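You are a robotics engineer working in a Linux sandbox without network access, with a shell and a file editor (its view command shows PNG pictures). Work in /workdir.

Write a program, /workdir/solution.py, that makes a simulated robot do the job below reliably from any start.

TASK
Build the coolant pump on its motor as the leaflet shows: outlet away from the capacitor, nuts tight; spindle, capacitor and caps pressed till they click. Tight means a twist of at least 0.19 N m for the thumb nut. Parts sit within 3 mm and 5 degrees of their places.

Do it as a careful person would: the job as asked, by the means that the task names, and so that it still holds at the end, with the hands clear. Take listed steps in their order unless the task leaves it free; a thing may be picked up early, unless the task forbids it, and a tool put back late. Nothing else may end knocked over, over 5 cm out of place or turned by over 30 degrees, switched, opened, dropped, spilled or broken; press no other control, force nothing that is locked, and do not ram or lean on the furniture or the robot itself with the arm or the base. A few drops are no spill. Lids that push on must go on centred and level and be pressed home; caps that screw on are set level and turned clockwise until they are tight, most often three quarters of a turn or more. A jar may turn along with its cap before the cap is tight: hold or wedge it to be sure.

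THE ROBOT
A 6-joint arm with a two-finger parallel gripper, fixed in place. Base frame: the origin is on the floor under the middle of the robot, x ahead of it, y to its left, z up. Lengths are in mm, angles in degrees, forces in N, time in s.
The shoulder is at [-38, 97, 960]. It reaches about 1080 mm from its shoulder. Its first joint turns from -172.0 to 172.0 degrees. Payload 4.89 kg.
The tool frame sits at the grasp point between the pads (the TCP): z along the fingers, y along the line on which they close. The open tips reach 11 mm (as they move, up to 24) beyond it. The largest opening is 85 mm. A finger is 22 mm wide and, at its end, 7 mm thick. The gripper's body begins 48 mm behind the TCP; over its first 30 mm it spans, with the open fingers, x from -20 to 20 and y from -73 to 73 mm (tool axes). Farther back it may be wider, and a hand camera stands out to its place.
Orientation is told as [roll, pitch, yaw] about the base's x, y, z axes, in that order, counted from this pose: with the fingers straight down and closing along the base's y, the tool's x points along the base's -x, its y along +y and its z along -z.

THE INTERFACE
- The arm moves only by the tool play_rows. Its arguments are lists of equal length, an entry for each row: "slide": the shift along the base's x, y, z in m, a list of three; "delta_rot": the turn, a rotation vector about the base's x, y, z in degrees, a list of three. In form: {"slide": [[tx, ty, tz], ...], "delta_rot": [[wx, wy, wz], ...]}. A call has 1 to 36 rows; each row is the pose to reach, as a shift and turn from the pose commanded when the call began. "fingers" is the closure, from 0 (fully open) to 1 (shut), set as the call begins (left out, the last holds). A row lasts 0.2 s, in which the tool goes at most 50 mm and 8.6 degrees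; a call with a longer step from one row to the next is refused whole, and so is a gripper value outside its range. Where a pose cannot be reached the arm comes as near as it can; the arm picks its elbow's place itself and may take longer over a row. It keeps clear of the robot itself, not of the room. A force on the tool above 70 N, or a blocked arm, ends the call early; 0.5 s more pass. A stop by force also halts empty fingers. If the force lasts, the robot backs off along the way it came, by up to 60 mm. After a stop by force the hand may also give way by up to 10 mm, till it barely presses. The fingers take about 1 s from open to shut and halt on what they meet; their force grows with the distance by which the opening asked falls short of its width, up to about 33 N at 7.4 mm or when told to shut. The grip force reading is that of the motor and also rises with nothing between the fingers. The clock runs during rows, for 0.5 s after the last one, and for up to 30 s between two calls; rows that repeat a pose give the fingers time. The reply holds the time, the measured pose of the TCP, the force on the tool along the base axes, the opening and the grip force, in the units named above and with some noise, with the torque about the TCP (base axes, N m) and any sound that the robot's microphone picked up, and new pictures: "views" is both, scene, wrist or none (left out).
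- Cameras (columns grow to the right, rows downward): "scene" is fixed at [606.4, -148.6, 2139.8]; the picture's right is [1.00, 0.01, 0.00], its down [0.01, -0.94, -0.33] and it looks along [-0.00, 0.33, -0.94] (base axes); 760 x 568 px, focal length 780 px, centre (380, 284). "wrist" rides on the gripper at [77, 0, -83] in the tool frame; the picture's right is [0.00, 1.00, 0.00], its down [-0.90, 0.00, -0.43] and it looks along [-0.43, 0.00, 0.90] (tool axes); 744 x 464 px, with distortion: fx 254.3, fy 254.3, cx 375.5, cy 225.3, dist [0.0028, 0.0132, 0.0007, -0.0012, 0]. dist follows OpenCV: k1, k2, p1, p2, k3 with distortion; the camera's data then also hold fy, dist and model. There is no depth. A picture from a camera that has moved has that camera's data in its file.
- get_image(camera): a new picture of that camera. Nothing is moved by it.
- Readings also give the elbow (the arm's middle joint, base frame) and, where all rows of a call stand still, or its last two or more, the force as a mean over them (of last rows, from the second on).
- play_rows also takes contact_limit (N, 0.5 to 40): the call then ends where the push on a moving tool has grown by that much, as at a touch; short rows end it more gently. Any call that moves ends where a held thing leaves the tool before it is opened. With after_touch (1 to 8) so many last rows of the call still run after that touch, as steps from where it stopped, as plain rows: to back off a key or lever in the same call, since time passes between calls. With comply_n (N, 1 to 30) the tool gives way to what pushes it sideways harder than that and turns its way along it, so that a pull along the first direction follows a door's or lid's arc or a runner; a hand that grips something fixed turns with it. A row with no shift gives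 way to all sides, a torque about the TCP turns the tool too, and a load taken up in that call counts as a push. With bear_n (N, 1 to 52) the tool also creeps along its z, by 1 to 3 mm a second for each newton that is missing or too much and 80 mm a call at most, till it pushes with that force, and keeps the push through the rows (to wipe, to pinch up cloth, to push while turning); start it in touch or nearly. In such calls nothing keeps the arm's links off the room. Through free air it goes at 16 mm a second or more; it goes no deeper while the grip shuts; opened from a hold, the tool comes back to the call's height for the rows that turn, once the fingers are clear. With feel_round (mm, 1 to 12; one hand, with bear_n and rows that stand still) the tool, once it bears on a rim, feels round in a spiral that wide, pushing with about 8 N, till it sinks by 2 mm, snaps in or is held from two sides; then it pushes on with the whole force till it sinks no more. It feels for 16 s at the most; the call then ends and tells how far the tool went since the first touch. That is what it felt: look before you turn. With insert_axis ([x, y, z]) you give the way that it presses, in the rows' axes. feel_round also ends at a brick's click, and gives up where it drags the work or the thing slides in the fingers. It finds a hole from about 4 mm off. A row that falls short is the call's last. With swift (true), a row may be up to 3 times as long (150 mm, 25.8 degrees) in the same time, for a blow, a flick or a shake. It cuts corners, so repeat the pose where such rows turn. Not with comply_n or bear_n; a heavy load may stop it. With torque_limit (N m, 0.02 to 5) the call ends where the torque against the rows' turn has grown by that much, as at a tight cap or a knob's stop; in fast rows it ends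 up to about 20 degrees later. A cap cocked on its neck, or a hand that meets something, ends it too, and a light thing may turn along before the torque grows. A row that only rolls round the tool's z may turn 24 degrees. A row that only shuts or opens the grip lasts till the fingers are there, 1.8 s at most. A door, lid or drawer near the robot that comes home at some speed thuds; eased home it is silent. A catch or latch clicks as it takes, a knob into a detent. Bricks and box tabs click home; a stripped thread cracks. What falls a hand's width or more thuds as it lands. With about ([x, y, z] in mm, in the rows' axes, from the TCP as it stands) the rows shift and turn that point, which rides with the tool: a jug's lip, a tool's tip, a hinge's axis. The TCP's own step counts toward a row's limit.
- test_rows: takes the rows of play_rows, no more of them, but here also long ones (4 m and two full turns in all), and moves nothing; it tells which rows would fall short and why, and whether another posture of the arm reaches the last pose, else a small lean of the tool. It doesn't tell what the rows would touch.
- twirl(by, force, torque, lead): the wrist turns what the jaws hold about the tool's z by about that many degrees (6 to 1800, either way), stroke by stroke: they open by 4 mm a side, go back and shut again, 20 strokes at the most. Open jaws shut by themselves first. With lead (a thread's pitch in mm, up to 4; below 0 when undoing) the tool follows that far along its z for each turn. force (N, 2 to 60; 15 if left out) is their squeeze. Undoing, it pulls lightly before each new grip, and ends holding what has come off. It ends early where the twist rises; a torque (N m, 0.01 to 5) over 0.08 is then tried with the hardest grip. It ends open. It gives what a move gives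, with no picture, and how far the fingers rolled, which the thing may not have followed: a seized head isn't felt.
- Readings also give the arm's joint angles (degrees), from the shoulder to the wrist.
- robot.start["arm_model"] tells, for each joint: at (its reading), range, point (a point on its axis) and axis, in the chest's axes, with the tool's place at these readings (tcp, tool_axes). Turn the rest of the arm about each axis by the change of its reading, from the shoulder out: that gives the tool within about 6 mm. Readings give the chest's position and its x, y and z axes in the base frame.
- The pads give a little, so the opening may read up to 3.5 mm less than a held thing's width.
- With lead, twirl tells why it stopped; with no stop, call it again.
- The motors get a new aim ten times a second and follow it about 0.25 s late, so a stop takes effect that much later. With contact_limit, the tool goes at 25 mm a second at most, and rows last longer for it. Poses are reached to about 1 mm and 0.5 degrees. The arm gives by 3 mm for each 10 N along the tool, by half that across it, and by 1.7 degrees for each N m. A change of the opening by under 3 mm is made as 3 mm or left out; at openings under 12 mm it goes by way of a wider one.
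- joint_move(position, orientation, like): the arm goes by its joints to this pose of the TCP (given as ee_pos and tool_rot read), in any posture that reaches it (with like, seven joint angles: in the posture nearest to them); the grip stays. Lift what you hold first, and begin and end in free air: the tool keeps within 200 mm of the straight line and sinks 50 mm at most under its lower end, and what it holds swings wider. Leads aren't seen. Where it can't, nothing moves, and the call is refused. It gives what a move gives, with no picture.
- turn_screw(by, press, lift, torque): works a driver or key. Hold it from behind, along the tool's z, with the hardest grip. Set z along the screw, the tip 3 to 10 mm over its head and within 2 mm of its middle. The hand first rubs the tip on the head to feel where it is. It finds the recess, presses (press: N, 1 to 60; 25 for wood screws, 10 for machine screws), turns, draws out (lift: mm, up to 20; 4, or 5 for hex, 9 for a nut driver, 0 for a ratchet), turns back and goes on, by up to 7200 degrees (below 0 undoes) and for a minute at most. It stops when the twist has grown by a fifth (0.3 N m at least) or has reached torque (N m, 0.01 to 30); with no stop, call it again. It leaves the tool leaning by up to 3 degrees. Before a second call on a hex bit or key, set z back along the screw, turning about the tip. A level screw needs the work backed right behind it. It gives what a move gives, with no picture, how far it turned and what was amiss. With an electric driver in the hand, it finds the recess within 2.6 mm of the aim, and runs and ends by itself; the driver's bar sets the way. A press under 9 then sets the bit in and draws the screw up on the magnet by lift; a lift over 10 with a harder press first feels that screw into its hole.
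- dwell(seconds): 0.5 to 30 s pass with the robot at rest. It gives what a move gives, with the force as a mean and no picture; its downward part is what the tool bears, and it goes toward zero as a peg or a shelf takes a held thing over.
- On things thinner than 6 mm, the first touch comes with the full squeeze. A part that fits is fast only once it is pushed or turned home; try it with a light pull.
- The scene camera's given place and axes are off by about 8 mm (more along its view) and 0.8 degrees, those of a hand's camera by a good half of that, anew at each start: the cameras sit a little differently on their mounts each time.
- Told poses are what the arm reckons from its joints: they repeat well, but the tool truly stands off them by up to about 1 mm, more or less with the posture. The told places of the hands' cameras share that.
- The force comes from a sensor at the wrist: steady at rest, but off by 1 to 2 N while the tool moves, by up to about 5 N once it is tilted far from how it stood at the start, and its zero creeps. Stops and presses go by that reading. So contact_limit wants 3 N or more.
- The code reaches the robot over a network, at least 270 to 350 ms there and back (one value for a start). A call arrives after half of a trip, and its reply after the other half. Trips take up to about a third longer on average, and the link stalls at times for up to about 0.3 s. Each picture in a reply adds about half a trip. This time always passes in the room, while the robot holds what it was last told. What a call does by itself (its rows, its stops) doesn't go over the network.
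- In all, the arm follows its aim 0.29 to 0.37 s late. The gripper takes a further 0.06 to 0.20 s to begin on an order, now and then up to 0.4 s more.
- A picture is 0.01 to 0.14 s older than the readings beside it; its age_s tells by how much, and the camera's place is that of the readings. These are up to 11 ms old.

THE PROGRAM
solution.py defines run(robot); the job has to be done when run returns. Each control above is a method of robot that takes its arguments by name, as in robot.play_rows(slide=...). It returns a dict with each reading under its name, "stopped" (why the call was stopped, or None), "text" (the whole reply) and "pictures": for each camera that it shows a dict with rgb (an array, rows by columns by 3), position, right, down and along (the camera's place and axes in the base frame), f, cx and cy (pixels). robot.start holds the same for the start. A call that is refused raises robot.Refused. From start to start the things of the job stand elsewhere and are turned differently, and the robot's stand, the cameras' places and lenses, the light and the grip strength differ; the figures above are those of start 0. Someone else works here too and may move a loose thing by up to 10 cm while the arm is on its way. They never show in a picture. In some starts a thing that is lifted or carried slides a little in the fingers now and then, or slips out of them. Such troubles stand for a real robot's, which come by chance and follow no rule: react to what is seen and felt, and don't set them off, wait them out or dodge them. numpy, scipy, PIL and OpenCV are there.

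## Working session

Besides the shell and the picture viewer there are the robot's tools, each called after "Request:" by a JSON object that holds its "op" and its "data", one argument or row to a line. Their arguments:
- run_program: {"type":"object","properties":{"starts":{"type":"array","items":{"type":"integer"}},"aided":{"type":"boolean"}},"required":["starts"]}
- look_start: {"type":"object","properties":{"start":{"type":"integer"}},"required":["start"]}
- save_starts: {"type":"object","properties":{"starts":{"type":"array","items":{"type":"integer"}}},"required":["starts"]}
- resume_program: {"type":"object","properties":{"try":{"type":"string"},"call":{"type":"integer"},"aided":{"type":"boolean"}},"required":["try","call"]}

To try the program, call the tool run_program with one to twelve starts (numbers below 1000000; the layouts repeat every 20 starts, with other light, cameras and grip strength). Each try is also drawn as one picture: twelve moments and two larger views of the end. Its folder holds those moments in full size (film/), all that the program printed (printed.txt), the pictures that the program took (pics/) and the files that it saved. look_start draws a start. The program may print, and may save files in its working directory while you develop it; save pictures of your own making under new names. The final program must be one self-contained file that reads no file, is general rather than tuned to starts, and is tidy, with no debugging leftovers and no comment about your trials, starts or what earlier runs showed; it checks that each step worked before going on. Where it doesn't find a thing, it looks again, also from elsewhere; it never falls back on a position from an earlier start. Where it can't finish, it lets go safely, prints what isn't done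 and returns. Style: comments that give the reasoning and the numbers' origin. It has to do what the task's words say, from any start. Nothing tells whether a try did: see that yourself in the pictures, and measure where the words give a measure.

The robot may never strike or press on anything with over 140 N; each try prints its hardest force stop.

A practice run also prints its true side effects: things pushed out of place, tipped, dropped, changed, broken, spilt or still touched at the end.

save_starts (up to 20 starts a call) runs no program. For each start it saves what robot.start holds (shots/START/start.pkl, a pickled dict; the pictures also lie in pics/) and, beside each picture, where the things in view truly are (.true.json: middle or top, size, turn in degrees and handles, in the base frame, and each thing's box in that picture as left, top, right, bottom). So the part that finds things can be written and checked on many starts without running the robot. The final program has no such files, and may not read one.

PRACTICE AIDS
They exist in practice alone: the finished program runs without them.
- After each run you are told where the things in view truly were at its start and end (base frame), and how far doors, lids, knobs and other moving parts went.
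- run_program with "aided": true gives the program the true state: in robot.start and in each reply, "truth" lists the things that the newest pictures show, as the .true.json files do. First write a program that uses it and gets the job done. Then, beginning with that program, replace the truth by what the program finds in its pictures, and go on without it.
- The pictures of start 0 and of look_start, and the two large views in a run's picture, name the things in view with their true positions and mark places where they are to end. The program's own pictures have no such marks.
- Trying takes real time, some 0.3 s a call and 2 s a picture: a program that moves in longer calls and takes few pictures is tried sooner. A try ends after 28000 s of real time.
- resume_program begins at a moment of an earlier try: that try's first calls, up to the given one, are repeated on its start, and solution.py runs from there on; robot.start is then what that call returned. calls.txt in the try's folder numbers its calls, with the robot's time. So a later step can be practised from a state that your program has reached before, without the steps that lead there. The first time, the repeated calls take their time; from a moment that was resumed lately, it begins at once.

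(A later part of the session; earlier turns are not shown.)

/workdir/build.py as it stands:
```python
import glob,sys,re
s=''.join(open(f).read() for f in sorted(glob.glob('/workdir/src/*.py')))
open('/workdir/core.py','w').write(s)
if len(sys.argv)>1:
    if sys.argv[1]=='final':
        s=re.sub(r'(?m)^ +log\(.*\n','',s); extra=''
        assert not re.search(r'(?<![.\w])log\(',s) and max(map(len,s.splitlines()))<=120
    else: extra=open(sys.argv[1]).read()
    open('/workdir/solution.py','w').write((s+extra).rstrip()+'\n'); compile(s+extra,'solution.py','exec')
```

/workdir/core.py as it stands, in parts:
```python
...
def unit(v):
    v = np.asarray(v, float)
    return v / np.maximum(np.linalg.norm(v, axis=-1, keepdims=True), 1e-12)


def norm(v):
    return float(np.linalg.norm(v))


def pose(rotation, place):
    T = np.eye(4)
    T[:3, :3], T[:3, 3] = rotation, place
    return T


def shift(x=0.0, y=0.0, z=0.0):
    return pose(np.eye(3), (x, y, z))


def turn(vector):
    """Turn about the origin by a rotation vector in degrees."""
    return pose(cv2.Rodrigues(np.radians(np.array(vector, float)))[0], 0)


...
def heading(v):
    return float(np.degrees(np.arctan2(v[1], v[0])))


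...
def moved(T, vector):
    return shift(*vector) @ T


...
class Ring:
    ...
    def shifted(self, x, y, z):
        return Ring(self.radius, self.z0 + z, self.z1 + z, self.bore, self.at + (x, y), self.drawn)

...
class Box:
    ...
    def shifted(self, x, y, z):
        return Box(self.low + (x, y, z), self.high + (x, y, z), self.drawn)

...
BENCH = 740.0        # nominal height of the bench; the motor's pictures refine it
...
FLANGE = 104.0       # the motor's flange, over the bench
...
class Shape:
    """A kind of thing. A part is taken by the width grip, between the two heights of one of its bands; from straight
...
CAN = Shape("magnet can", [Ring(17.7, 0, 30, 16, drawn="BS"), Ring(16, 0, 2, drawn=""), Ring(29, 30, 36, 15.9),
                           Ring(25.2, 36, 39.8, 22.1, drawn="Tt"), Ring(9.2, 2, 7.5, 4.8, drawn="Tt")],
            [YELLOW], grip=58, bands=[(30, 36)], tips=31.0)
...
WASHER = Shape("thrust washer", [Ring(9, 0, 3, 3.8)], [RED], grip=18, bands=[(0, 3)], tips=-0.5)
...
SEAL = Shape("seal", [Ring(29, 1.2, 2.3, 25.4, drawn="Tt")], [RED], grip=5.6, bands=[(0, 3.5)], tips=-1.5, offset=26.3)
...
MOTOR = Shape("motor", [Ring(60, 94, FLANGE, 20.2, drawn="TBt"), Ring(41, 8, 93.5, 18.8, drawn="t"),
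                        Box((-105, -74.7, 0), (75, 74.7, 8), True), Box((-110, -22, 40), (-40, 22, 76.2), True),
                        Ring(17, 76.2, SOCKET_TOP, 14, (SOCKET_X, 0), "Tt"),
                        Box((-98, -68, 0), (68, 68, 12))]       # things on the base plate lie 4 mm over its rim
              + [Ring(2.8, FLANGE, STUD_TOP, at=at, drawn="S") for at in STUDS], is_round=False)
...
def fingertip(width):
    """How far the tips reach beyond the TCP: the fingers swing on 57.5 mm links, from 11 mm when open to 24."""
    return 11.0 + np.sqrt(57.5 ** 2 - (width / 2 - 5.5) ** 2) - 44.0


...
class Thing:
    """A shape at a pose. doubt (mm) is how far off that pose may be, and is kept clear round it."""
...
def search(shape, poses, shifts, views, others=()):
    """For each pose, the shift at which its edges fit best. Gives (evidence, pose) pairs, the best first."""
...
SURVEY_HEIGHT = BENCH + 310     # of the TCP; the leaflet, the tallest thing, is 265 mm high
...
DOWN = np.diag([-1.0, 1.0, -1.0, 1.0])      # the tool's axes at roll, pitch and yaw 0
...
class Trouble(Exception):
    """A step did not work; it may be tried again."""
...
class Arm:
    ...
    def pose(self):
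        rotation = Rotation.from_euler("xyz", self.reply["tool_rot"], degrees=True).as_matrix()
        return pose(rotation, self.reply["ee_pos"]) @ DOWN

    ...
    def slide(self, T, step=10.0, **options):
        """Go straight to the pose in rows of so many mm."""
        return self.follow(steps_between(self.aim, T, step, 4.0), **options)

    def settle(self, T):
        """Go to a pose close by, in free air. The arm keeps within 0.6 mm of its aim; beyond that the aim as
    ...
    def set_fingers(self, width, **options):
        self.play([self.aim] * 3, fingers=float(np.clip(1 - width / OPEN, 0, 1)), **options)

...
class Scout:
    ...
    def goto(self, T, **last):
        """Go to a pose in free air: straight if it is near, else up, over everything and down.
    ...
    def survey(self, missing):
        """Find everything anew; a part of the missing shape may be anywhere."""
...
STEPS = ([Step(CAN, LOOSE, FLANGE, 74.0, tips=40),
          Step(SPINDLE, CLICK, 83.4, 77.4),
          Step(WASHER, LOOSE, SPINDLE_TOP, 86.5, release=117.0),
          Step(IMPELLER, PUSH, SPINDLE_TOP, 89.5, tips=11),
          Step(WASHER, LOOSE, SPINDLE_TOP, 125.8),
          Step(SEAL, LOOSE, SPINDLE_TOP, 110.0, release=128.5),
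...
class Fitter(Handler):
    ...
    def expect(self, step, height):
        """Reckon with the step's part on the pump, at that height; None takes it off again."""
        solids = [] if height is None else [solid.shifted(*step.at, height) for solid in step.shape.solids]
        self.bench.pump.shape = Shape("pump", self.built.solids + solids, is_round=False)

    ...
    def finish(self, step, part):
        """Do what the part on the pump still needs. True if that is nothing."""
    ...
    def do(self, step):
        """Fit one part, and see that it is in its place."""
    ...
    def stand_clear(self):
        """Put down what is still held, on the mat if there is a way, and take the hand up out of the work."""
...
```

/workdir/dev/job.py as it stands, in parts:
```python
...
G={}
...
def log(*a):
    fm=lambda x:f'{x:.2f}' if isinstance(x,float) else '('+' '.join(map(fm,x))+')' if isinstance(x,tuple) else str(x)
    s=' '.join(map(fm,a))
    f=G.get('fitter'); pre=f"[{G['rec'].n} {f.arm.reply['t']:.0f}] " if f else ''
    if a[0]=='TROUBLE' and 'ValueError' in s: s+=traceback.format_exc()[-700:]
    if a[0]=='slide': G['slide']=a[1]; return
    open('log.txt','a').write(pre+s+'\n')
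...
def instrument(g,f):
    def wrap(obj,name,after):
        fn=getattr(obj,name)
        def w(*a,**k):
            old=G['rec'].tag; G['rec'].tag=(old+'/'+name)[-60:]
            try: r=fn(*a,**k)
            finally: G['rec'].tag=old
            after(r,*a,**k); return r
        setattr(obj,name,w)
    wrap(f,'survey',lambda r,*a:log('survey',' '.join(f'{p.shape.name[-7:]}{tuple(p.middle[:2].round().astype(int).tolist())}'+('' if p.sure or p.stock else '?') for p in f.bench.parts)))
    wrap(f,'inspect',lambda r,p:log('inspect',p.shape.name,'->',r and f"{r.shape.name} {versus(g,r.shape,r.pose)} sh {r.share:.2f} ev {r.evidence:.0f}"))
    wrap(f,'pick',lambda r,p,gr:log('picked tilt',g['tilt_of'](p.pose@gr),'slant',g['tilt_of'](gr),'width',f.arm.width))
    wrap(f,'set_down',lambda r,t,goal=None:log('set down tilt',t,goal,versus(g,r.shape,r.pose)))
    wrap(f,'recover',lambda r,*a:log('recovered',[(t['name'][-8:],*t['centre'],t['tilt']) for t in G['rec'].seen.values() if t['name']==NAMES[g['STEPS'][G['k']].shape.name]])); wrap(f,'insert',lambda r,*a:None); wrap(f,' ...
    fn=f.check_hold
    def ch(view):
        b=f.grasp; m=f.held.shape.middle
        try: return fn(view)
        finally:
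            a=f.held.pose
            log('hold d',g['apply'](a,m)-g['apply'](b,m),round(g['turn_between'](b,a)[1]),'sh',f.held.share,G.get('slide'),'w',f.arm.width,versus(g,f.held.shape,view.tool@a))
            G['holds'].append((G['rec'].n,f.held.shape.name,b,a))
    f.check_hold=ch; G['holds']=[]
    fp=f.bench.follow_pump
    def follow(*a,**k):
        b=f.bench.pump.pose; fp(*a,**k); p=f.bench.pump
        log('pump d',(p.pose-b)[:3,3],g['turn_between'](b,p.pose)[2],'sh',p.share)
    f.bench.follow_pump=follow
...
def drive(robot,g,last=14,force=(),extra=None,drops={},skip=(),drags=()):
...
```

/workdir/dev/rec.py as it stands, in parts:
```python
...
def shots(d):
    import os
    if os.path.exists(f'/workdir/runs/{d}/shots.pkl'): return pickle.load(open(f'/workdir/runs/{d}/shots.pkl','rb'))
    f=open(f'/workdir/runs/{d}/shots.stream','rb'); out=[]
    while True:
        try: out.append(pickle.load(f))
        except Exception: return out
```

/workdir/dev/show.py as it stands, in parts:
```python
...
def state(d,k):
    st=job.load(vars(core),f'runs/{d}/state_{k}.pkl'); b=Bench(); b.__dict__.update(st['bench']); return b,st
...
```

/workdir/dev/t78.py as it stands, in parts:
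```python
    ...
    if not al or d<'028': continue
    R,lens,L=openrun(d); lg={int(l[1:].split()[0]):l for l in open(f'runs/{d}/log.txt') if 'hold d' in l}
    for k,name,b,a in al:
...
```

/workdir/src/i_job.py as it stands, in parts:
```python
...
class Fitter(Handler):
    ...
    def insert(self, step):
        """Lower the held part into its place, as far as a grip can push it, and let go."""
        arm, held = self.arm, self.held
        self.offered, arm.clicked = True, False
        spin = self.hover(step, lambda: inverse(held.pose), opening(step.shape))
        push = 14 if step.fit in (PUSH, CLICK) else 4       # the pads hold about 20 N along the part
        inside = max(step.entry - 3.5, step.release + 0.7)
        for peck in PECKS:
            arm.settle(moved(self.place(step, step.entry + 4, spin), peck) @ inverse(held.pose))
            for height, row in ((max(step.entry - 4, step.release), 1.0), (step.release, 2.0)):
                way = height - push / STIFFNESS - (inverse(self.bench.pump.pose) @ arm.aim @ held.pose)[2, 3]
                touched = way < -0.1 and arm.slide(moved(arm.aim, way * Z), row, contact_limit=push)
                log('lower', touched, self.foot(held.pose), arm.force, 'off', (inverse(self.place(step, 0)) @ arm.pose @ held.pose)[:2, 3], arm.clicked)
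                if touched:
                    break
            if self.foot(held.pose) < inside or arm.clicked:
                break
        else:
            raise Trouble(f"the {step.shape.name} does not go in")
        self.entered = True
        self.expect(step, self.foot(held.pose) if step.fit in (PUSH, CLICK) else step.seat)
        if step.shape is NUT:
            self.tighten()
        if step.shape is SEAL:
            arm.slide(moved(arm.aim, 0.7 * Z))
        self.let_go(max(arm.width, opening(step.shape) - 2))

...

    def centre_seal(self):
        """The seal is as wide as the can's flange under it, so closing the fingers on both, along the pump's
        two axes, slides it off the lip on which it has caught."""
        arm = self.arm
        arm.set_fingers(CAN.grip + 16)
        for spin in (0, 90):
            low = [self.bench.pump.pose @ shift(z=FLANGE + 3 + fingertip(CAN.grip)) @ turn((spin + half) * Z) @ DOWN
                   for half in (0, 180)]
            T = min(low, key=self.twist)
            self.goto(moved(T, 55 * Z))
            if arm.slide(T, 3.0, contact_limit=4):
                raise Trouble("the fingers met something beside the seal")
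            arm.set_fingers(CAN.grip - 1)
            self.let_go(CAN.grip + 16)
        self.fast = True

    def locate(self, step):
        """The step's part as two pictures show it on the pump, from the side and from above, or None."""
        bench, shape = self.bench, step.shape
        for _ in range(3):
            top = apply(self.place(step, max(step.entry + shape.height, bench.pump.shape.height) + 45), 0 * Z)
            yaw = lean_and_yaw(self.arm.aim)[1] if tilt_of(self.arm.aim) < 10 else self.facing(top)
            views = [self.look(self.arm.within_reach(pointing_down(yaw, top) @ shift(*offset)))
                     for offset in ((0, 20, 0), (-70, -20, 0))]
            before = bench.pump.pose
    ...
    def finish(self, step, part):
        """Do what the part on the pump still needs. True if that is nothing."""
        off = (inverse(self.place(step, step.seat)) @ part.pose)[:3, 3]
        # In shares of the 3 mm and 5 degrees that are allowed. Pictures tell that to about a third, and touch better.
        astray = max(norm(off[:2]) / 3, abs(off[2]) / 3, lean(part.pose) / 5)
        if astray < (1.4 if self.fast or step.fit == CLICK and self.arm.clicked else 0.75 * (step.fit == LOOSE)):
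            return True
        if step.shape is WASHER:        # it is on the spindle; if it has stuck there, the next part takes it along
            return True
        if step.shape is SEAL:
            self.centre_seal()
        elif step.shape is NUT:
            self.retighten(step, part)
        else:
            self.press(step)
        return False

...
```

```bash
cd /workdir && cat src/f_arm.py
```

```text
# ---------------------------------------------------------------------------
# The arm
# ---------------------------------------------------------------------------

DOWN = np.diag([-1.0, 1.0, -1.0, 1.0])      # the tool's axes at roll, pitch and yaw 0
OPEN = 85.0
STIFFNESS = 2.6     # N for each mm that the arm gives along the tool


class Trouble(Exception):
    """A step did not work; it may be tried again."""


class NoWay(Trouble):
    """A move was not begun, as it would leave the arm's reach or meet something."""


def pointing_down(yaw, place=(0, 0, 0)):
    return shift(*place) @ turn(yaw * Z) @ DOWN


def lean_and_yaw(T):
    """Splits the tool's orientation into a lean (a level rotation vector) after a yaw."""
    swing = unit(np.cross(-Z, T[:3, 2])) * angle(-Z, T[:3, 2])
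    return swing, heading(-(turn(-swing) @ T)[:3, 0])


class Kinematics:
    """The arm's joints, to tell beforehand what it reaches and where its links will be."""

    def __init__(self, start):
        model = start["arm_model"]
        chest = pose(np.array(start["chest axes"]).T, start["chest position"])
        self.real = [i for i, axis in enumerate(model["axis"]) if norm(axis) > 0.5]
        self.points = apply(chest, model["point"])[self.real]
        self.axes = unit(np.array(model["axis"])[self.real] @ chest[:3, :3].T)
        self.zero = np.array(model["at"], float)[self.real]
        self.tool = chest @ pose(np.array(model["tool_axes"]).T, model["tcp"])
        # With the upper arm leaning back by over 17 degrees, or the elbow bent by over 157, the arm meets the robot's
        # body. The model is good to 6 mm, which a nearly straight elbow turns into 14 degrees.
        self.limits = np.array(model["range"], float)[self.real] + (6, -6)
        self.limits[1, 0], self.limits[2] = -14.5, (15.0, 154.0)

    def forward(self, q):
        T, points, axes = np.eye(4), [], []
        for point, axis, change in zip(self.points, self.axes, q - self.zero):
            points.append(T[:3, :3] @ point + T[:3, 3])
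            axes.append(T[:3, :3] @ axis)
            step = turn(axis * change)
            step[:3, 3] = point - step[:3, :3] @ point
            T = T @ step
        return T @ self.tool, np.array(points), np.array(axes)

    def excess(self, q):
        """How far the joints are out of their ranges."""
        return float(np.max(np.maximum(np.maximum(self.limits[:, 0] - q, q - self.limits[:, 1]), 0)))

    def solve(self, T, q=None, leeway=0.0):
        """Joint angles for the pose, near q or else in the arm's working posture; None if one of them is out of
        its range by more than the leeway."""
        free = q is None
        if free:
            first = self.zero[0] + wrap(heading(T[:3, 3] - self.points[0]) - heading(self.tool[:3, 3] - self.points[0]))
            q = np.array([first, 30.0, 80.0, 110.0, 90.0, wrap(first - lean_and_yaw(T)[1])])
        for _ in range(25):
            now, points, axes = self.forward(q)
            error = np.r_[T[:3, 3] - now[:3, 3], 300 * cv2.Rodrigues(T[:3, :3] @ now[:3, :3].T)[0].ravel()]
            if norm(error) < 0.3:
                q = np.r_[q[:5], wrap(q[5]) if free else q[5]]
                return q if self.excess(q) <= leeway else None
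            J = np.c_[np.cross(axes, now[:3, 3] - points), 300 * axes].T
            step = np.degrees(np.linalg.solve(J.T @ J + 25 * np.eye(6), J.T @ error))
            q = q + step * min(1.0, 25 / np.abs(step).max())
        return None

    def links(self, q):
        """Centres and radii of balls that hold the forearm, the three wrist joints and the gripper's base."""
        T, points, _ = self.forward(q)
        base, wrist = apply(T, [(0, 0, -112), (0, 0, -242)])
        chain = [(base, wrist, 42, 1.2), (wrist, points[4], 50, 1.25), (points[4], points[3], 55, 1.2),
                 (points[3], points[2], 80, 0.8)]
        balls = [(a + k * (b - a), radius) for a, b, radius, beyond in chain for k in np.linspace(0, beyond, 8)]
        return np.array([c for c, _ in balls]), np.array([r for _, r in balls], float)


class Arm:
    """Plays rows. They count from the pose that was last commanded, so that pose is kept here as aim."""

    def __init__(self, robot):
        self.robot, self.reply = robot, robot.start
        self.kinematics = Kinematics(robot.start)
        self.aim = self.pose
        self.clicked = False        # set when a click is heard

    @property
    def pose(self):
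        rotation = Rotation.from_euler("xyz", self.reply["tool_rot"], degrees=True).as_matrix()
        return pose(rotation, self.reply["ee_pos"]) @ DOWN

    @property
    def width(self):
        return float(self.reply["gripper_width"])

    @property
    def force(self):
        return np.array(self.reply.get("mean force", self.reply["wrist_force"]), float)

    @property
    def joints(self):
        return np.array(self.reply["joint angles"], float)[self.kinematics.real]

    def reaches(self, T):
        return self.kinematics.solve(T) is not None

    def outward(self, place):
        """The level way from the first joint's axis to that place."""
        return (place - self.kinematics.points[0]) * (1, 1, 0)

    def within_reach(self, T):
        """The pose, brought towards the middle of the arm's reach (600 mm out) by as much as it takes."""
        out = self.outward(T[:3, 3])
        way = unit(out) * np.sign(600 - norm(out))
        return next((P for P in (moved(T, d * way) for d in range(0, 200, 10)) if self.reaches(P)), T)

    def call(self, control, **arguments):
        """Any control; the aim is then taken to be where the tool is. Gives the reason of a stop, or ""."""
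        try:
            self.reply = getattr(self.robot, control)(**arguments)
        except self.robot.Refused as refusal:
            raise Trouble(f"a move was refused: {refusal}") from None
        self.aim = self.pose
        heard = [line for line in self.reply["text"].splitlines() if line.startswith("heard")]
        self.clicked |= any("snap" in line or "click" in line for line in heard)
        if "left the tool" in (self.reply["stopped"] or ""):
            raise Trouble("the part slipped out of the fingers")
        return self.reply["stopped"] or ""

    def play(self, poses, **options):
        """One call of rows. True if a touch ended it."""
        start = self.aim
        stop = self.call("play_rows", slide=[((T - start)[:3, 3] / 1000).tolist() for T in poses],
                         delta_rot=[turn_between(start, T).tolist() for T in poses], **options)
        if "as much as was asked" in stop:
            # The commanded pose stays on the rows' line, at the point that the tool got to.
            line = [blend(A, B, k) for A, B in zip([start] + poses, poses) for k in np.linspace(0, 1, 30)]
            self.aim = min(line, key=lambda T: norm((T - self.pose)[:3, 3]) + norm(turn_between(T, self.pose)))
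            return True
        if stop or "out of reach" in self.reply["text"]:
            raise Trouble("the arm did not get there: " + (stop or "out of reach"))
        self.aim = poses[-1]
        return False

    def follow(self, poses, last=None, **options):
        """Any number of rows, ending at rest, with the further options last for the last call. True at a touch."""
        # A row may go 50 mm and 8.6 degrees. Two more rows at the end let the arm catch up with its aim.
        corners = [self.aim] + poses + poses[-1:] * 2
        poses = [T for A, B in zip(corners, corners[1:]) for T in steps_between(A, B, 49, 8.5)]
        while poses:
            # A call has 36 rows at most, and a rotation vector tells no more than half a turn.
            turned = np.cumsum([norm(turn_between(A, B)) for A, B in zip([self.aim] + poses, poses[:36])])
            count = int(np.sum(turned < 170))
            rows, poses = poses[:count], poses[count:]
            if self.play(rows, **options, **({} if poses else last or {})):
                return True
        return False

    def slide(self, T, step=10.0, **options):
        """Go straight to the pose in rows of so many mm."""
        return self.follow(steps_between(self.aim, T, step, 4.0), **options)

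    def settle(self, T):
        """Go to a pose close by, in free air. The arm keeps within 0.6 mm of its aim; beyond that the aim as
        reckoned here has drifted, and is set right."""
        for _ in range(2):
            self.slide(T, 3.0)
            if norm((self.pose - T)[:3, 3]) < 0.8 and norm(turn_between(self.pose, T)) < 0.4:
                return
            self.aim = blend(self.aim, self.pose, 0.8)
        self.slide(T, 3.0)

    def set_fingers(self, width, **options):
        self.play([self.aim] * 3, fingers=float(np.clip(1 - width / OPEN, 0, 1)), **options)

    def route(self, corners):
        """Eased rows from corner to corner, as a list of legs of (pose, joints); None if it leaves the reach.
        The tool turns the way round that keeps the last joint in its range."""
        q, legs, leeway = self.joints, [], self.kinematics.excess(self.joints) + 3
        for A, B in zip(corners, corners[1:]):
            goal = self.kinematics.solve(B)
            if goal is None:
                return None
            (lean_a, yaw_a), (lean_b, yaw_b) = lean_and_yaw(A), lean_and_yaw(B)
            about = (goal[0] - goal[5]) - (q[0] - q[5])
            spin, way = about + wrap(yaw_b - yaw_a - about), (B - A)[:3, 3]
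            # Easing makes the longest row 1.57 times the mean one.
            nearest = min(norm(self.outward(A[:3, 3])), norm(self.outward(B[:3, 3])), 480)
            count = int(np.ceil(max(norm(way) / 27, (abs(spin) + norm(lean_b - lean_a)) / 5.2, 2)))
            legs.append([])
            for k in (1 - np.cos(np.pi * np.arange(1, count + 1) / count)) / 2:
                out = self.outward(A[:3, 3] + k * way)
                place = A[:3, 3] + k * way + unit(out) * max(nearest - norm(out), 0)       # round the robot's body
                T = moved(turn(lean_a + k * (lean_b - lean_a)) @ pointing_down(yaw_a + k * spin), place)
                q = self.kinematics.solve(T, q, leeway)
                if q is None:
                    return None
                legs[-1].append((T, q))
        return legs
```

```bash
cd /workdir && cat dev/rec.py | head -50; cat > dev/t73.py <<'EOF'
from dev.show import *
import re,os
for p in sorted(glob.glob('runs/0[23]*/state_6.pkl')):
    d=p.split('/')[1]
    if d<'027': continue
    L=open(f'runs/{d}/log.txt').read()
    if '== state 5' not in L: continue
    seg=L[L.index('== state 5'):L.index('== state 6')].splitlines()
    out=[]
    try: b,st=state(d,6); S={c:r for _,c,r in job.shots(d)}
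    except Exception as e: print(d,repr(e)); continue
    last=None
    for l in seg:
        if ' lower ' in l: last=int(l[1:].split()[0]); z=l.split()[4]; t=l.split()[3]
        if 'centred' in l: out.append('CENTRED')
        if ' locate ' in l and last:
            off=np.array(re.search(r'locate \[(.*?)\]',l).group(1).split(),float); rest=l.split(']')[-1]
            c=max(k for k in S if k<=last); r=S[c]
            R=Rotation.from_euler('xyz',r['tool_rot'],degrees=True).as_matrix()@DOWN[:3,:3]
            o=R.T@b.pump.pose[:3,:3]@off
            out.append(f'{t[0]}{z} tool({o[0]:.1f},{o[1]:.1f}) z{off[2]:.1f}{rest}')
    print(d,' | '.join(out))
EOF
python3 -m dev.t73
```

```text
"""dev: records every reply that has a picture; prints truth comparisons."""
import pickle,time,copy
import numpy as np
np.set_printoptions(precision=1,suppress=True,linewidth=170)
class Rec:
    def __init__(s,robot,n=0):
        s.robot=robot; s.start=robot.start; s.Refused=robot.Refused; s.shots=[]; s.n=n; s.tag=''; s.truth=robot.start.get('truth'); s.wall=0; s.past=[]; s.seen={}
    def __getattr__(s,name):
        f=getattr(s.robot,name)
        def g(**kw):
            t=time.time(); r=f(**kw); s.n+=1; s.wall+=time.time()-t
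            if r.get('stopped') and 'as much as' not in r['stopped'] or 'heard' in r['text']: open('replies.txt','a').write(f'[{s.n}] {name} '+' | '.join(l for l in r['text'].splitlines() if l.startswith(('heard','stop','ee_pos','gripper_w')))+'\n')
            if r.get('pictures'): s.shots.append(s.n); f_=open('shots.stream','ab'); pickle.dump((s.tag,s.n,r),f_); f_.close(); s.truth=r.get('truth'); s.note()
            return r
        return g
    def note(s):
        s.past=(s.past+[s.truth or []])[-9:]
        s.seen={(t['name'],*[round(x/6) for x in t['centre']]):t for tr in s.past for t in tr}
    def save(s): pass
def shots(d):
    import os
    if os.path.exists(f'/workdir/runs/{d}/shots.pkl'): return pickle.load(open(f'/workdir/runs/{d}/shots.pkl','rb'))
    f=open(f'/workdir/runs/{d}/shots.stream','rb'); out=[]
    while True:
        try: out.append(pickle.load(f))
        except Exception: return out
027_start41 F127.66 tool(-0.0,-0.1) z0.4 0.80 0.67 1.00
027_start42 F126.95 tool(0.2,0.2) z-0.6 0.95 0.65 0.98
027_start44 F126.85 tool(-0.1,0.4) z-1.0 1.57 0.81 0.96
027_start45 F127.24 tool(0.2,0.2) z0.6 1.75 0.61 1.00
027_start50 F127.97 tool(-0.4,1.3) z2.0 1.00 0.69 0.98
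027_start51 F126.99 tool(0.7,0.2) z-1.0 1.28 0.71 0.98
027_start55 F126.93 tool(-0.1,0.0) z0.6 1.82 0.63 0.98
031_start67 
036_start120 F127.23 tool(0.4,0.6) z0.2 3.19 0.60 0.97
036_start122 
036_start123 T128.57 tool(-0.1,1.6) z0.8 3.50 0.63 0.99
036_start125 
036_start127 T132.25 tool(-0.6,-0.2) z-2.8 1.61 0.53 0.00 | F128.99 tool(0.4,3.0) z0.7 4.74 0.68 0.94 | CENTRED | F128.99 tool(-0.5,0.4) z-0.3 0.75 0.69 0.93
036_start128 
036_start129 F126.90 tool(0.4,1.6) z1.3 2.64 0.66 0.98
036_start131 F126.76 tool(0.1,0.4) z-0.1 1.96 0.67 0.97
036_start132 F127.42 tool(0.2,0.6) z0.1 2.80 0.61 0.95
036_start133 T128.47 tool(0.2,3.3) z1.2 3.93 0.74 0.97 | CENTRED | T128.47 tool(0.9,2.2) z1.0 3.47 0.71 0.96
036_start134 CENTRED
036_start135 T128.87 tool(-0.3,0.1) z0.8 1.27 0.69 0.98
```

```bash
cd /workdir && cat > dev/e72.py <<'EOF'
from dev.ed import *
s=open('src/i_job.py').read()
a=s.index('    def centre_seal(self):'); b=s.index('    def locate(self, step):')
s=s[:a]+'''    def centre_seal(self, side):
        """Push the seal, which hangs over to that side, off the can's lip. Its overhang dips by 2 mm beside the can's
        flange, so the finger rises as it pushes, and takes it up over the edge. The seal is as wide as that flange."""
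        arm, width = self.arm, CAN.grip + 16
        side = 90 * round(side / 90) + np.clip((side + 45) % 90 - 45, -15, 15)        # between the studs
        frame = self.bench.pump.pose @ turn(side * Z) @ shift(z=FLANGE + 1.5 + fingertip(width))
        T = min((frame @ turn(quarter * Z) @ DOWN for quarter in (90, -90)), key=self.twist)
        arm.set_fingers(width)
        self.goto(moved(T, 55 * Z))
        arm.settle(moved(T, 25 * Z))
        if arm.slide(T, 3.0, contact_limit=4) and (arm.pose - T)[2, 3] > 2:
            raise Trouble("the fingers met something beside the seal")
        for push, rise in ((3.5, 0), (8, 4)):
            arm.slide(moved(T, rise * Z - push * frame[:3, 0]), 1.0, contact_limit=8)
        arm.slide(moved(T, 4 * Z), 3.0)
        self.let_go(width)

'''+s[b:]
open('src/i_job.py','w').write(s)
sub('src/i_job.py','''            self.centre_seal()
''','''            self.centre_seal(heading(off))
''')
sub('src/i_job.py','''        if step.shape is SEAL:
            arm.slide(moved(arm.aim, 0.7 * Z))
''','''        if step.shape is SEAL:      # it swings down about the pinch, which takes it 1 mm towards the fingers
            arm.slide(moved(arm.aim, 0.7 * Z + unit((arm.aim @ held.pose - arm.aim)[:3, 3] * (1, 1, 0))))
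''')
EOF
python3 -m dev.e72; sed -i "s/wrap(f,'centre_seal',lambda r:/wrap(f,'centre_seal',lambda r,*a:/" dev/job.py
cat > dev/d_seal.py <<'EOF'
import sys; sys.path.insert(0,'/workdir')
from dev.job import *
def run(robot):
    off=np.array(eval(open('/workdir/dev/seal_off.txt').read()).get(int(os.getcwd().split('start')[-1]),(0,0)),float)
    lg=Fitter.let_go; loc=Fitter.locate
    def let_go(s,w):
        if s.held and s.held.shape is SEAL and s.entered and off.any():
            s.arm.slide(moved(s.arm.aim,s.arm.aim[:3,:3]@np.r_[off,0]+.5*Z),1.); log('FORCED',off)
        lg(s,w)
    def locate(s,step):
        r=loc(s,step); log('truth',[(t['name'][-6:],*t['centre'],t['tilt']) for t in G['rec'].truth or [] if t['name'] in ('casing seal','magnet can','pump casing')]); return r
    Fitter.let_go=let_go; Fitter.locate=locate
    drive(robot,globals(),last=7)
EOF
echo "{135:(0,5),129:(3.5,4),131:(0,6),132:(-5,1),133:(0,4),127:(0,-4),123:(4,-2)}" > dev/seal_off.txt
python3 build.py dev/d_seal.py; grep -H "== state 5" runs/036*/log.txt | cut -c6-70
```

```text
036_start120/log.txt:[177 754] == state 5 call 177 real 1067
036_start122/log.txt:[163 672] == state 5 call 163 real 916
036_start123/log.txt:[221 1085] == state 5 call 221 real 1468
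036_start125/log.txt:[185 777] == state 5 call 185 real 1013
036_start127/log.txt:[754 4549] == state 5 call 754 real 5042
036_start128/log.txt:[192 858] == state 5 call 192 real 1062
036_start129/log.txt:[240 1180] == state 5 call 240 real 1911
036_start131/log.txt:[246 1234] == state 5 call 246 real 1706
036_start132/log.txt:[231 1038] == state 5 call 231 real 1414
036_start133/log.txt:[165 716] == state 5 call 165 real 1006
036_start134/log.txt:[190 791] == state 5 call 190 real 1016
036_start135/log.txt:[241 1061] == state 5 call 241 real 1318
```

```bash
cd /workdir && echo "{120:(0,6),122:(3.5,4.5),125:(-5,1),133:(0,5),134:(0,-4),128:(4,-2)}" > dev/seal_off.txt
```

```text
(no output)
```

Request:
{"op": "resume_program", "data": {
  "try": "036_start133",
  "call": 165,
  "aided": true
}}

```text
start 133: the program ran to its end; ended at 971 s after 68 calls; force stops 0; side effects: none; picture: runs/041_start133/film.png
truly, at the start (base frame, mm): pump motor middle [496.0, 341.0, 816.0], turned -50.0 degrees; magnet can middle [478.0, 554.0, 760.0], turned 117.0 degrees; thrust washer middle [280.0, 482.0, 761.0], turned -54.0 degrees; magnet impeller middle [395.0, 437.0, 758.0], turned 32.0 degrees; thrust washer middle [244.0, 530.0, 761.0], turned -54.0 degrees; casing seal middle [327.0, 646.0, 762.0], turned -54.0 degrees; pump casing middle [704.0, -50.0, 781.0], turned -36.0 degrees; ceramic spindle middle [328.0, 517.0, 782.0], turned -54.0 degrees; thumb nut middle [720.0, 56.0, 757.0], turned 13.0 degrees; thumb nut middle [412.0, 180.0, 747.0], turned -82.0 degrees; thumb nut middle [308.0, 297.0, 747.0], turned -166.0 degrees; thumb nut middle [496.0, 172.0, 747.0], turned 139.0 degrees; port cap middle [751.0, 98.0, 758.0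], turned 47.0 degrees; port cap middle [626.0, 188.0, 758.0], turned -63.0 degrees; motor capacitor middle [378.0, 610.0, 762.0], turned 24.0 degrees
truly, at the end (base frame, mm): pump motor middle [496.0, 341.0, 816.0], turned -50.0 degrees; pump casing middle [518.0, 314.0, 881.0], turned -49.0 degrees; thumb nut middle [720.0, 56.0, 757.0], turned 13.0 degrees; thumb nut middle [412.0, 180.0, 747.0], turned -82.0 degrees; thumb nut middle [308.0, 297.0, 747.0], turned -166.0 degrees; thumb nut middle [496.0, 172.0, 747.0], turned 139.0 degrees; port cap middle [751.0, 98.0, 758.0], turned 47.0 degrees; port cap middle [626.0, 188.0, 758.0], turned -63.0 degrees; motor capacitor middle [378.0, 610.0, 762.0], turned 31.0 degrees; leaflet middle [770.0, 446.0, 873.0], turned -54.0 degrees; parts board middle [625.0, 97.0, 748.0], turned -44.0 degrees
all done
t 970.4 real 205 in calls 186 pics 24
```

Request:
{"op": "resume_program", "data": {
  "try": "036_start122",
  "call": 163,
  "aided": true
}}

```text
start 122: the program ran to its end; ended at 929 s after 69 calls; force stops 0; side effects: none; picture: runs/042_start122/film.png
truly, at the start (base frame, mm): pump motor middle [330.0, 437.0, 816.0], turned 168.0 degrees; magnet can middle [544.0, 518.0, 760.0], turned 140.0 degrees; thrust washer middle [221.0, 609.0, 761.0], turned -42.0 degrees; magnet impeller middle [432.0, 671.0, 758.0], turned -167.0 degrees; thrust washer middle [177.0, 649.0, 761.0], turned -42.0 degrees; casing seal middle [234.0, 779.0, 762.0], turned -42.0 degrees; pump casing middle [655.0, 335.0, 787.0], turned -61.0 degrees; ceramic spindle middle [261.0, 653.0, 782.0], turned -42.0 degrees; thumb nut middle [598.0, 266.0, 757.0], turned -115.0 degrees; thumb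 nut middle [535.0, 211.0, 757.0], turned 104.0 degrees; thumb nut middle [659.0, 192.0, 757.0], turned 21.0 degrees; thumb nut middle [452.0, 566.0, 747.0], turned -31.0 degrees; port cap middle [617.0, 154.0, 758.0], turned -141.0 degrees; port cap middle [382.0, 279.0, 748.0], turned -39.0 degrees; motor capacitor middle [100.0, 622.0, 752.0], turned -82.0 degrees
truly, at the end (base frame, mm): pump motor middle [330.0, 437.0, 816.0], turned 168.0 degrees; pump casing middle [297.0, 444.0, 881.0], turned 168.0 degrees; thumb nut middle [598.0, 266.0, 757.0], turned -115.0 degrees; thumb nut middle [535.0, 211.0, 757.0], turned 104.0 degrees; thumb nut middle [659.0, 192.0, 757.0], turned 21.0 degrees; thumb nut middle [452.0, 566.0, 747.0], turned -31.0 degrees; port cap middle [617.0, 154.0, 758.0], turned -141.0 degrees; port cap middle [382.0, 279.0, 748.0], turned -39.0 degrees; motor capacitor middle [100.0, 622.0, 752.0], turned -82.0 degrees; parts board middle [227.0, 705.0, 761.0], turned -42.0 degrees; leaflet middle [598.0, 783.0, 873.0], turned -36.0 degrees; parts board middle [580.0, 245.0, 748.0], turned -57.0 degrees
all done
t 928.8 real 248 in calls 228 pics 24
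```

```bash
cd /workdir; for d in runs/04[1-9]*; do echo $d; grep -v "pump d\|hold d\|tour\|survey" $d/log.txt | cut -c1-170; done
```

```text
runs/041_start133
[169 736] inspect seal -> seal at [326.6 645.5 761.1] err [-0.4 -0.5 -0.9] lean 0/0 sh 0.73 ev 321
[176 770] picked tilt -0.00 slant 0.00 width 5.60
[181 800] lower False 129.15 [-0.5  0.4  0.9] off [ 0.4 -0.3] False
[182 802] lower False 127.15 [-0.7  0.6  1. ] off [ 0.1 -0.1] False
[184 806] FORCED [0. 5.]
[188 815] locate [-4.1  0.6  0.8] 5.78 0.76 0.96
[188 815] truth [('et can', 507.0, 327.0, 834.0, 0), ('g seal', 505.0, 331.0, 853.0, 7), ('casing', 704.0, -50.0, 781.0, 9)]
[197 839] centred
[199 843] locate [0.  0.1 0.4] 1.76 0.64 0.98
[199 843] truth [('et can', 507.0, 327.0, 834.0, 0), ('g seal', 507.0, 328.0, 853.0, 3), ('casing', 704.0, -50.0, 781.0, 9)]
[199 843] == state 6 call 199 real 84
[202 854] inspect casing -> casing at [702.6 -50.  779.9] err [-1.4 -0.  -1.1] lean 9/9 sh 0.69 ev 1392
[209 882] picked tilt 8.70 slant 0.00 width 20.80
[214 915] lower False 143.73 [ 0.5 -0.1 -0.7] off [ 0.3 -0.4] False
[215 921] lower False 104.03 [ 0.3 -0.6 10.4] off [0.7 0.1] False
[219 931] locate [ 0.3  0.  -0.8] 0.39 0.62 0.94
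[219 931] truth [('et can', 507.0, 327.0, 834.0, 0), ('g seal', 507.0, 327.0, 852.0, 0), ('casing', 518.0, 314.0, 881.0, 0)]
[223 949] push 0.20 104.57 0.00 False
[224 951] push 9.07 104.47 0.00 False
[225 953] push 18.10 104.47 0.00 False
[226 955] push 27.30 104.37 0.00 False
[231 966] locate [ 0.1 -0.  -1. ] 0.09 0.65 0.81
[231 966] truth [('et can', 507.0, 327.0, 834.0, 0), ('g seal', 507.0, 327.0, 852.0, 0), ('casing', 518.0, 314.0, 881.0, 0)]
[231 966] == state 7 call 231 real 204
runs/042_start122
[167 693] inspect seal -> seal at [233.2 779.5 761.1] err [-0.8  0.5 -0.9] lean 0/0 sh 0.83 ev 414
[176 731] picked tilt -0.00 slant 0.00 width 5.50
[180 760] lower False 128.90 [ 1.1 -0.1 -0.4] off [-0.1  0.2] False
[181 762] lower True 127.50 [-0.  -0.3  1.7] off [0.2 0.2] False
[183 766] FORCED [3.5 4.5]
[187 775] locate [0.8 0.8 0.2] 4.37 0.73 0.98
[187 775] truth [('et can', 313.0, 441.0, 834.0, 0), ('g seal', 312.0, 440.0, 853.0, 3), ('casing', 655.0, 335.0, 787.0, 0)]
[196 801] centred
[198 805] locate [0.1 0.8 0.5] 3.15 0.69 0.99
[198 805] truth [('et can', 314.0, 441.0, 834.0, 0), ('g seal', 313.0, 440.0, 853.0, 3), ('casing', 655.0, 335.0, 787.0, 0)]
[198 805] == state 6 call 198 real 105
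[201 816] inspect casing -> casing at [654.1 335.8 786.7] err [-0.9  0.8 -0.3] lean 0/0 sh 0.69 ev 1446
[208 842] picked tilt -0.00 slant 0.00 width 20.90
[213 872] lower False 143.35 [ 1.1 -0.1 -1.6] off [-0.4 -0.5] False
[214 878] lower True 105.15 [ 0.6  0.5 -0.7] off [-0.2 -0.7] False
[218 887] locate [-0.5 -0.1  0.8] 0.94 0.69 0.95
[218 887] truth [('et can', 314.0, 441.0, 834.0, 0), ('g seal', 313.0, 440.0, 853.0, 2), ('casing', 296.0, 444.0, 882.0, 1)]
[222 908] push 0.45 104.69 0.00 False
[223 910] push 6.50 104.49 0.00 False
[224 911] push 16.77 104.39 0.00 False
[225 913] push 26.22 104.39 0.00 False
[230 924] locate [-0.2  0.  -0.3] 0.05 0.71 0.92
[230 924] truth [('et can', 314.0, 441.0, 834.0, 0), ('g seal', 313.0, 441.0, 852.0, 0), ('casing', 297.0, 444.0, 881.0, 0)]
[230 924] == state 7 call 230 real 246
```

```bash
cd /workdir && cat > dev/e73.py <<'EOF'
from dev.ed import *
sub('src/i_job.py','''        if step.shape is WASHER:        # it is on''','''        if step.shape is SEAL and norm(off[:2]) < 1.8 and astray < 1.4:     # round the lip; the casing will level it
            return True
        if step.shape is WASHER:        # it is on''')
EOF
python3 -m dev.e73; cat runs/040_start141/pics/220_wrist.json; echo; sed -n 150,186p runs/040_start141/calls.txt | tr '\n' ';'
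```

```text
{"position": [511.1, 436.6, 1020.9], "right": [0.593, 0.8052, 0.001], "down": [0.7259, -0.535, 0.4324], "along": [0.3487, -0.2557, -0.9017], "f": 254.3, "cx": 375.5, "cy": 225.3, "fy": 254.3, "dist": [0.0028, 0.0132, 0.0007, -0.0012, 0], "model": "radial", "age_s": 0.019}
150 613.1 s play_rows;151 620.2 s play_rows;152 625.6 s play_rows;153 628.1 s play_rows;154 629.6 s play_rows;155 633.2 s play_rows;156 635.4 s play_rows;157 638.5 s play_rows;158 656.2 s play_rows;159 658.2 s play_rows;160 660.2 s play_rows;161 662.5 s play_rows;162 665.8 s play_rows;163 667.4 s play_rows;164 668.9 s play_rows;165 670.7 s play_rows;166 673.6 s play_rows;167 675.4 s play_rows;168 677.6 s play_rows;169 681.5 s play_rows;170 683.4 s play_rows;171 688.6 s play_rows;172 690.5 s play_rows;173 692.9 s play_rows;174 695.9 s play_rows;175 701.7 s play_rows;176 706.9 s play_rows;177 708.8 s play_rows;178 710.8 s play_rows;179 713.7 s play_rows;180 715.5 s play_rows;181 717.6 s play_rows;182 720.5 s play_rows;183 725.9 s play_rows;184 731.1 s play_rows;185 733.0 s play_rows;186 735.4 s play_rows;
```

```bash
cd /workdir && cp dev/d_seal.py dev/d_seal2.py && python3 - <<'EOF'
s=open('/workdir/dev/d_seal2.py').read()
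s=s.replace("    drive(robot,globals(),last=7)","""    if os.getcwd().endswith('141'):
        rec=G['rec']=Rec(robot,181); f=G['fitter']=Fitter(rec); G['k']=5
        instrument(globals(),f); f.bench.wanted=[s.shape for s in STEPS[5:]]
        f.built=Shape('pump',MOTOR.solids+[so.shifted(*s.at,s.seat) for s in STEPS[:5] for so in s.shape.solids],is_round=False)
        f.bench.pump=Thing(f.built,shift(z=BENCH)); f.arm.slide(moved(f.arm.aim,(SURVEY_HEIGHT-f.arm.aim[2,3])*Z)); f.survey(None)
        f.entered=True
        for _ in range(6):
            if f.finish(STEPS[5],f.locate(STEPS[5])): break
        f.expect(STEPS[5],110.); f.built=f.bench.pump.shape; f.bench.wanted.remove(SEAL); G['k']=6
        f.do(STEPS[6]); f.stand_clear()
    else: drive(robot,globals(),last=6)""")
open('/workdir/dev/d_seal2.py','w').write(s)
EOF
echo "{120:(5,6),125:(-6,3),134:(0,-5.5),128:(5,-3)}" > dev/seal_off.txt; python3 build.py dev/d_seal2.py
```

```text
(no output)
```

Request:
{"op": "resume_program", "data": {
  "try": "040_start141",
  "call": 181,
  "aided": true
}}

```text
start 141: the program ran to its end; ended at 1637 s after 216 calls; force stops 0; side effects: none; picture: runs/043_start141/film.png
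truly, at the start (base frame, mm): pump motor middle [518.0, 434.0, 816.0], turned 54.0 degrees; magnet can middle [129.0, 619.0, 760.0], turned -46.0 degrees; thrust washer middle [258.0, 470.0, 761.0], turned -45.0 degrees; magnet impeller middle [225.0, 370.0, 758.0], turned -87.0 degrees; thrust washer middle [216.0, 513.0, 761.0], turned -45.0 degrees; casing seal middle [279.0, 640.0, 762.0], turned -45.0 degrees; pump casing middle [449.0, 218.0, 781.0], turned 171.0 degrees; ceramic spindle middle [301.0, 513.0, 782.0], turned -45.0 degrees; thumb nut middle [321.0, 378.0, 747.0], turned 81.0 degrees; thumb nut middle [597.0, 144.0, 757.0], turned 88.0 degrees; thumb nut middle [779.0, 348.0, 747.0], turned 36.0 degrees; thumb nut middle [262.0, 316.0, 747.0], turned -18.0 degrees; port cap middle [688.0, 381.0, 748.0], turned 76.0 degrees; port cap middle [375.0, 351.0, 748.0], turned 177.0 degrees; motor capacitor middle [408.0, 624.0, 752.0], turned -45.0 degrees; parts board middle [642.0, 183.0, 748.0], turned -49.0 degrees
truly, at the end (base frame, mm): pump motor middle [518.0, 434.0, 816.0], turned 54.0 degrees; pump casing middle [539.0, 461.0, 881.0], turned 54.0 degrees; thumb nut middle [321.0, 378.0, 747.0], turned 81.0 degrees; thumb nut middle [597.0, 144.0, 757.0], turned 88.0 degrees; thumb nut middle [779.0, 348.0, 747.0], turned 36.0 degrees; thumb nut middle [262.0, 316.0, 747.0], turned -18.0 degrees; port cap middle [688.0, 381.0, 748.0], turned 76.0 degrees; port cap middle [375.0, 351.0, 748.0], turned 177.0 degrees; motor capacitor middle [408.0, 624.0, 752.0], turned -45.0 degrees; leaflet middle [691.0, 621.0, 873.0], turned -35.0 degrees; parts board middle [642.0, 183.0, 748.0], turned -49.0 degrees
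casing: the part slipped out of the fingers
casing: the part slipped out of the fingers
```

Request:
{"op": "resume_program", "data": {
  "try": "036_start134",
  "call": 190,
  "aided": true
}}

```text
start 134: the program ran to its end; ended at 926 s after 37 calls; force stops 0; side effects: none; picture: runs/044_start134/film.png
truly, at the start (base frame, mm): pump motor middle [396.0, 348.0, 816.0], turned -179.0 degrees; magnet can middle [118.0, 382.0, 760.0], turned -3.0 degrees; thrust washer middle [168.0, 424.0, 761.0], turned -41.0 degrees; magnet impeller middle [298.0, 619.0, 758.0], turned -30.0 degrees; thrust washer middle [123.0, 463.0, 761.0], turned -41.0 degrees; casing seal middle [177.0, 595.0, 762.0], turned -41.0 degrees; pump casing middle [681.0, 137.0, 787.0], turned -157.0 degrees; ceramic spindle middle [207.0, 469.0, 782.0], turned -41.0 degrees; thumb nut middle [506.0, 44.0, 747.0], turned -90.0 degrees; thumb nut middle [298.0, 221.0, 747.0], turned 80.0 degrees; thumb nut middle [578.0, 10.0, 751.0], turned -74.0 degrees; thumb nut middle [413.0, 129.0, 747.0], turned 82.0 degrees; port cap middle [511.0, 245.0, 754.0], turned 119.0 degrees; port cap middle [645.0, 338.0, 753.0], turned -125.0 degrees; motor capacitor middle [58.0, 569.0, 758.0], turned 139.0 degrees; parts board middle [172.0, 520.0, 761.0], turned -41.0 degrees
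truly, at the end (base frame, mm): pump motor middle [396.0, 348.0, 816.0], turned -179.0 degrees; magnet can middle [378.0, 348.0, 834.0], turned 13.0 degrees; magnet impeller middle [379.0, 348.0, 848.0], turned 19.0 degrees; thrust washer middle [379.0, 348.0, 868.0], turned 46.0 degrees; casing seal middle [380.0, 348.0, 853.0], turned 78.0 degrees; pump casing middle [681.0, 137.0, 787.0], turned -157.0 degrees; ceramic spindle middle [378.0, 348.0, 846.0], turned -45.0 degrees; thumb nut middle [506.0, 44.0, 747.0], turned -90.0 degrees; thumb nut middle [298.0, 221.0, 747.0], turned 80.0 degrees; thumb nut middle [578.0, 10.0, 751.0], turned -74.0 degrees; thumb nut middle [413.0, 129.0, 747.0], turned 82.0 degrees; port cap middle [511.0, 245.0, 754.0], turned 119.0 degrees; port cap middle [645.0, 338.0, 753.0], turned -125.0 degrees; motor capacitor middle [58.0, 569.0, 758.0], turned 139.0 degrees; leaflet middle [584.0, 658.0, 873.0], turned -53.0 degrees; parts board middle [172.0, 520.0, 761.0], turned -41.0 degrees
all done
t 925.5 real 162 in calls 149 pics 11
```

```bash
cd /workdir; for d in runs/04[3-9]*; do echo $d; grep -v "pump d\|hold d\|tour\|survey" $d/log.txt | cut -c1-170; done
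```

```text
runs/043_start141
[193 764] quarters 53.74 [2112, 1216, 1432, 1190]
[193 764] quarters 53.74 [2112, 1211, 1428, 1189]
[200 806] pump views
[200 806] quarters 53.69 [2475, 1360, 1345, 1308]
[202 837] locate [0.4 3.8 0.5] 8.92 0.64 0.95
[202 837] truth [('et can', 529.0, 447.0, 834.0, 0), ('g seal', 525.0, 451.0, 855.0, 14), ('casing', 449.0, 218.0, 781.0, 10)]
[211 860] centred
[213 864] locate [0.5 3.7 1.1] 10.27 0.71 0.97
[213 864] truth [('et can', 529.0, 447.0, 834.0, 0), ('g seal', 525.0, 451.0, 855.0, 13), ('casing', 449.0, 218.0, 781.0, 10)]
[223 888] centred
[225 892] locate [ 0.4  3.7 -0.3] 6.21 0.60 0.97
[225 892] truth [('et can', 529.0, 447.0, 834.0, 0), ('g seal', 525.0, 451.0, 855.0, 13), ('casing', 449.0, 218.0, 781.0, 10)]
[234 915] centred
[236 919] locate [ 0.4  3.8 -0.1] 7.39 0.63 0.96
[236 919] truth [('et can', 529.0, 447.0, 834.0, 0), ('g seal', 525.0, 451.0, 855.0, 13), ('casing', 449.0, 218.0, 781.0, 10)]
[246 943] centred
[248 947] locate [0.5 3.7 0.3] 7.73 0.64 0.95
[248 947] truth [('et can', 529.0, 447.0, 834.0, 0), ('g seal', 525.0, 451.0, 855.0, 13), ('casing', 449.0, 218.0, 781.0, 10)]
[257 970] centred
[259 974] locate [0.1 3.4 0.8] 5.41 0.76 0.97
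[259 974] truth [('et can', 529.0, 447.0, 834.0, 0), ('g seal', 525.0, 450.0, 853.0, 7), ('casing', 449.0, 218.0, 781.0, 10)]
[268 996] centred
[271 1005] inspect casing -> casing at [448.8 217.7 781.2] err [-0.2 -0.3  0.2] lean 10/10 sh 0.64 ev 1130
[278 1038] TROUBLE Trouble('the part slipped out of the fingers')
[292 1088] quarters 53.61 [2292, 1524, 1564, 1458]
[292 1088] quarters 53.61 [2284, 1525, 1569, 1460]
[292 1088] recovered [('p casing', 451.0, 217.0, 781.0, 10)]
[295 1128] inspect casing -> casing at [451.4 216.6 781.6] err [ 0.4 -0.4  0.6] lean 10/10 sh 0.64 ev 1116
[302 1157] TROUBLE Trouble('the part slipped out of the fingers')
[316 1203] quarters 53.62 [2307, 1577, 1624, 1509]
[316 1203] quarters 53.62 [2312, 1592, 1618, 1508]
[316 1203] recovered [('p casing', 471.0, 203.0, 783.0, 11)]
[319 1243] inspect casing -> casing at [471.  203.1 782.9] err [-0.   0.1 -0.1] lean 11/11 sh 0.64 ev 1102
[328 1317] pump views
[332 1366] inspect capacitor -> capacitor at [407.3 625.1 752.7] err [-0.7  1.1  0.7] lean 90/90 sh 0.65 ev 225
[366 1527] inspect casing -> casing at [471.1 203.  782.9] err [ 0.1  0.  -0.1] lean 11/11 sh 0.63 ev 1063
[374 1561] picked tilt 11.38 slant 0.00 width 20.70
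[378 1587] lower False 143.94 [ 0.5 -1.2 -0.6] off [ 0.4 -0. ] False
[379 1593] lower True 105.84 [-2.3 -1.9 13.3] off [ 0.  -0.5] False
[383 1602] locate [ 0.  -0.6  0.3] 1.21 0.65 0.84
[383 1602] truth [('et can', 529.0, 447.0, 834.0, 0), ('g seal', 528.0, 448.0, 853.0, 3), ('casing', 538.0, 462.0, 882.0, 1)]
[387 1616] push 0.70 105.95 0.00 False
[388 1618] push 8.47 105.75 0.00 False
[389 1620] push 16.90 105.65 0.00 False
[390 1621] push 22.72 104.35 0.00 False
[395 1632] locate [ 0.3 -0.4 -0.8] 0.46 0.65 0.87
[395 1632] truth [('et can', 529.0, 447.0, 834.0, 0), ('g seal', 528.0, 448.0, 852.0, 0), ('casing', 539.0, 461.0, 881.0, 0)]
runs/044_start134
[194 811] inspect seal -> seal at [177.4 593.9 761.1] err [ 0.4 -1.1 -0.9] lean 0/0 sh 0.78 ev 370
[201 845] picked tilt -0.00 slant 0.00 width 5.50
[207 876] lower False 128.45 [ 0.9 -0.7  0.3] off [ 0.  -0.3] False
[208 877] lower False 126.95 [ 0.1 -0.8  2.1] off [-0.1 -0.3] False
[210 881] FORCED [ 0.  -5.5]
[214 890] locate [-3.2  0.6  5.4] 0.93 0.54 0.83
[214 890] truth [('et can', 379.0, 348.0, 834.0, 0), ('g seal', 384.0, 347.0, 860.0, 19), ('casing', 681.0, 137.0, 787.0, 0)]
[223 914] centred
[225 918] locate [-0.9 -0.1  0.8] 2.34 0.71 0.98
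[225 918] truth [('et can', 378.0, 348.0, 834.0, 0), ('g seal', 380.0, 348.0, 853.0, 3), ('casing', 681.0, 137.0, 787.0, 0)]
[225 918] == state 6 call 225 real 159
```

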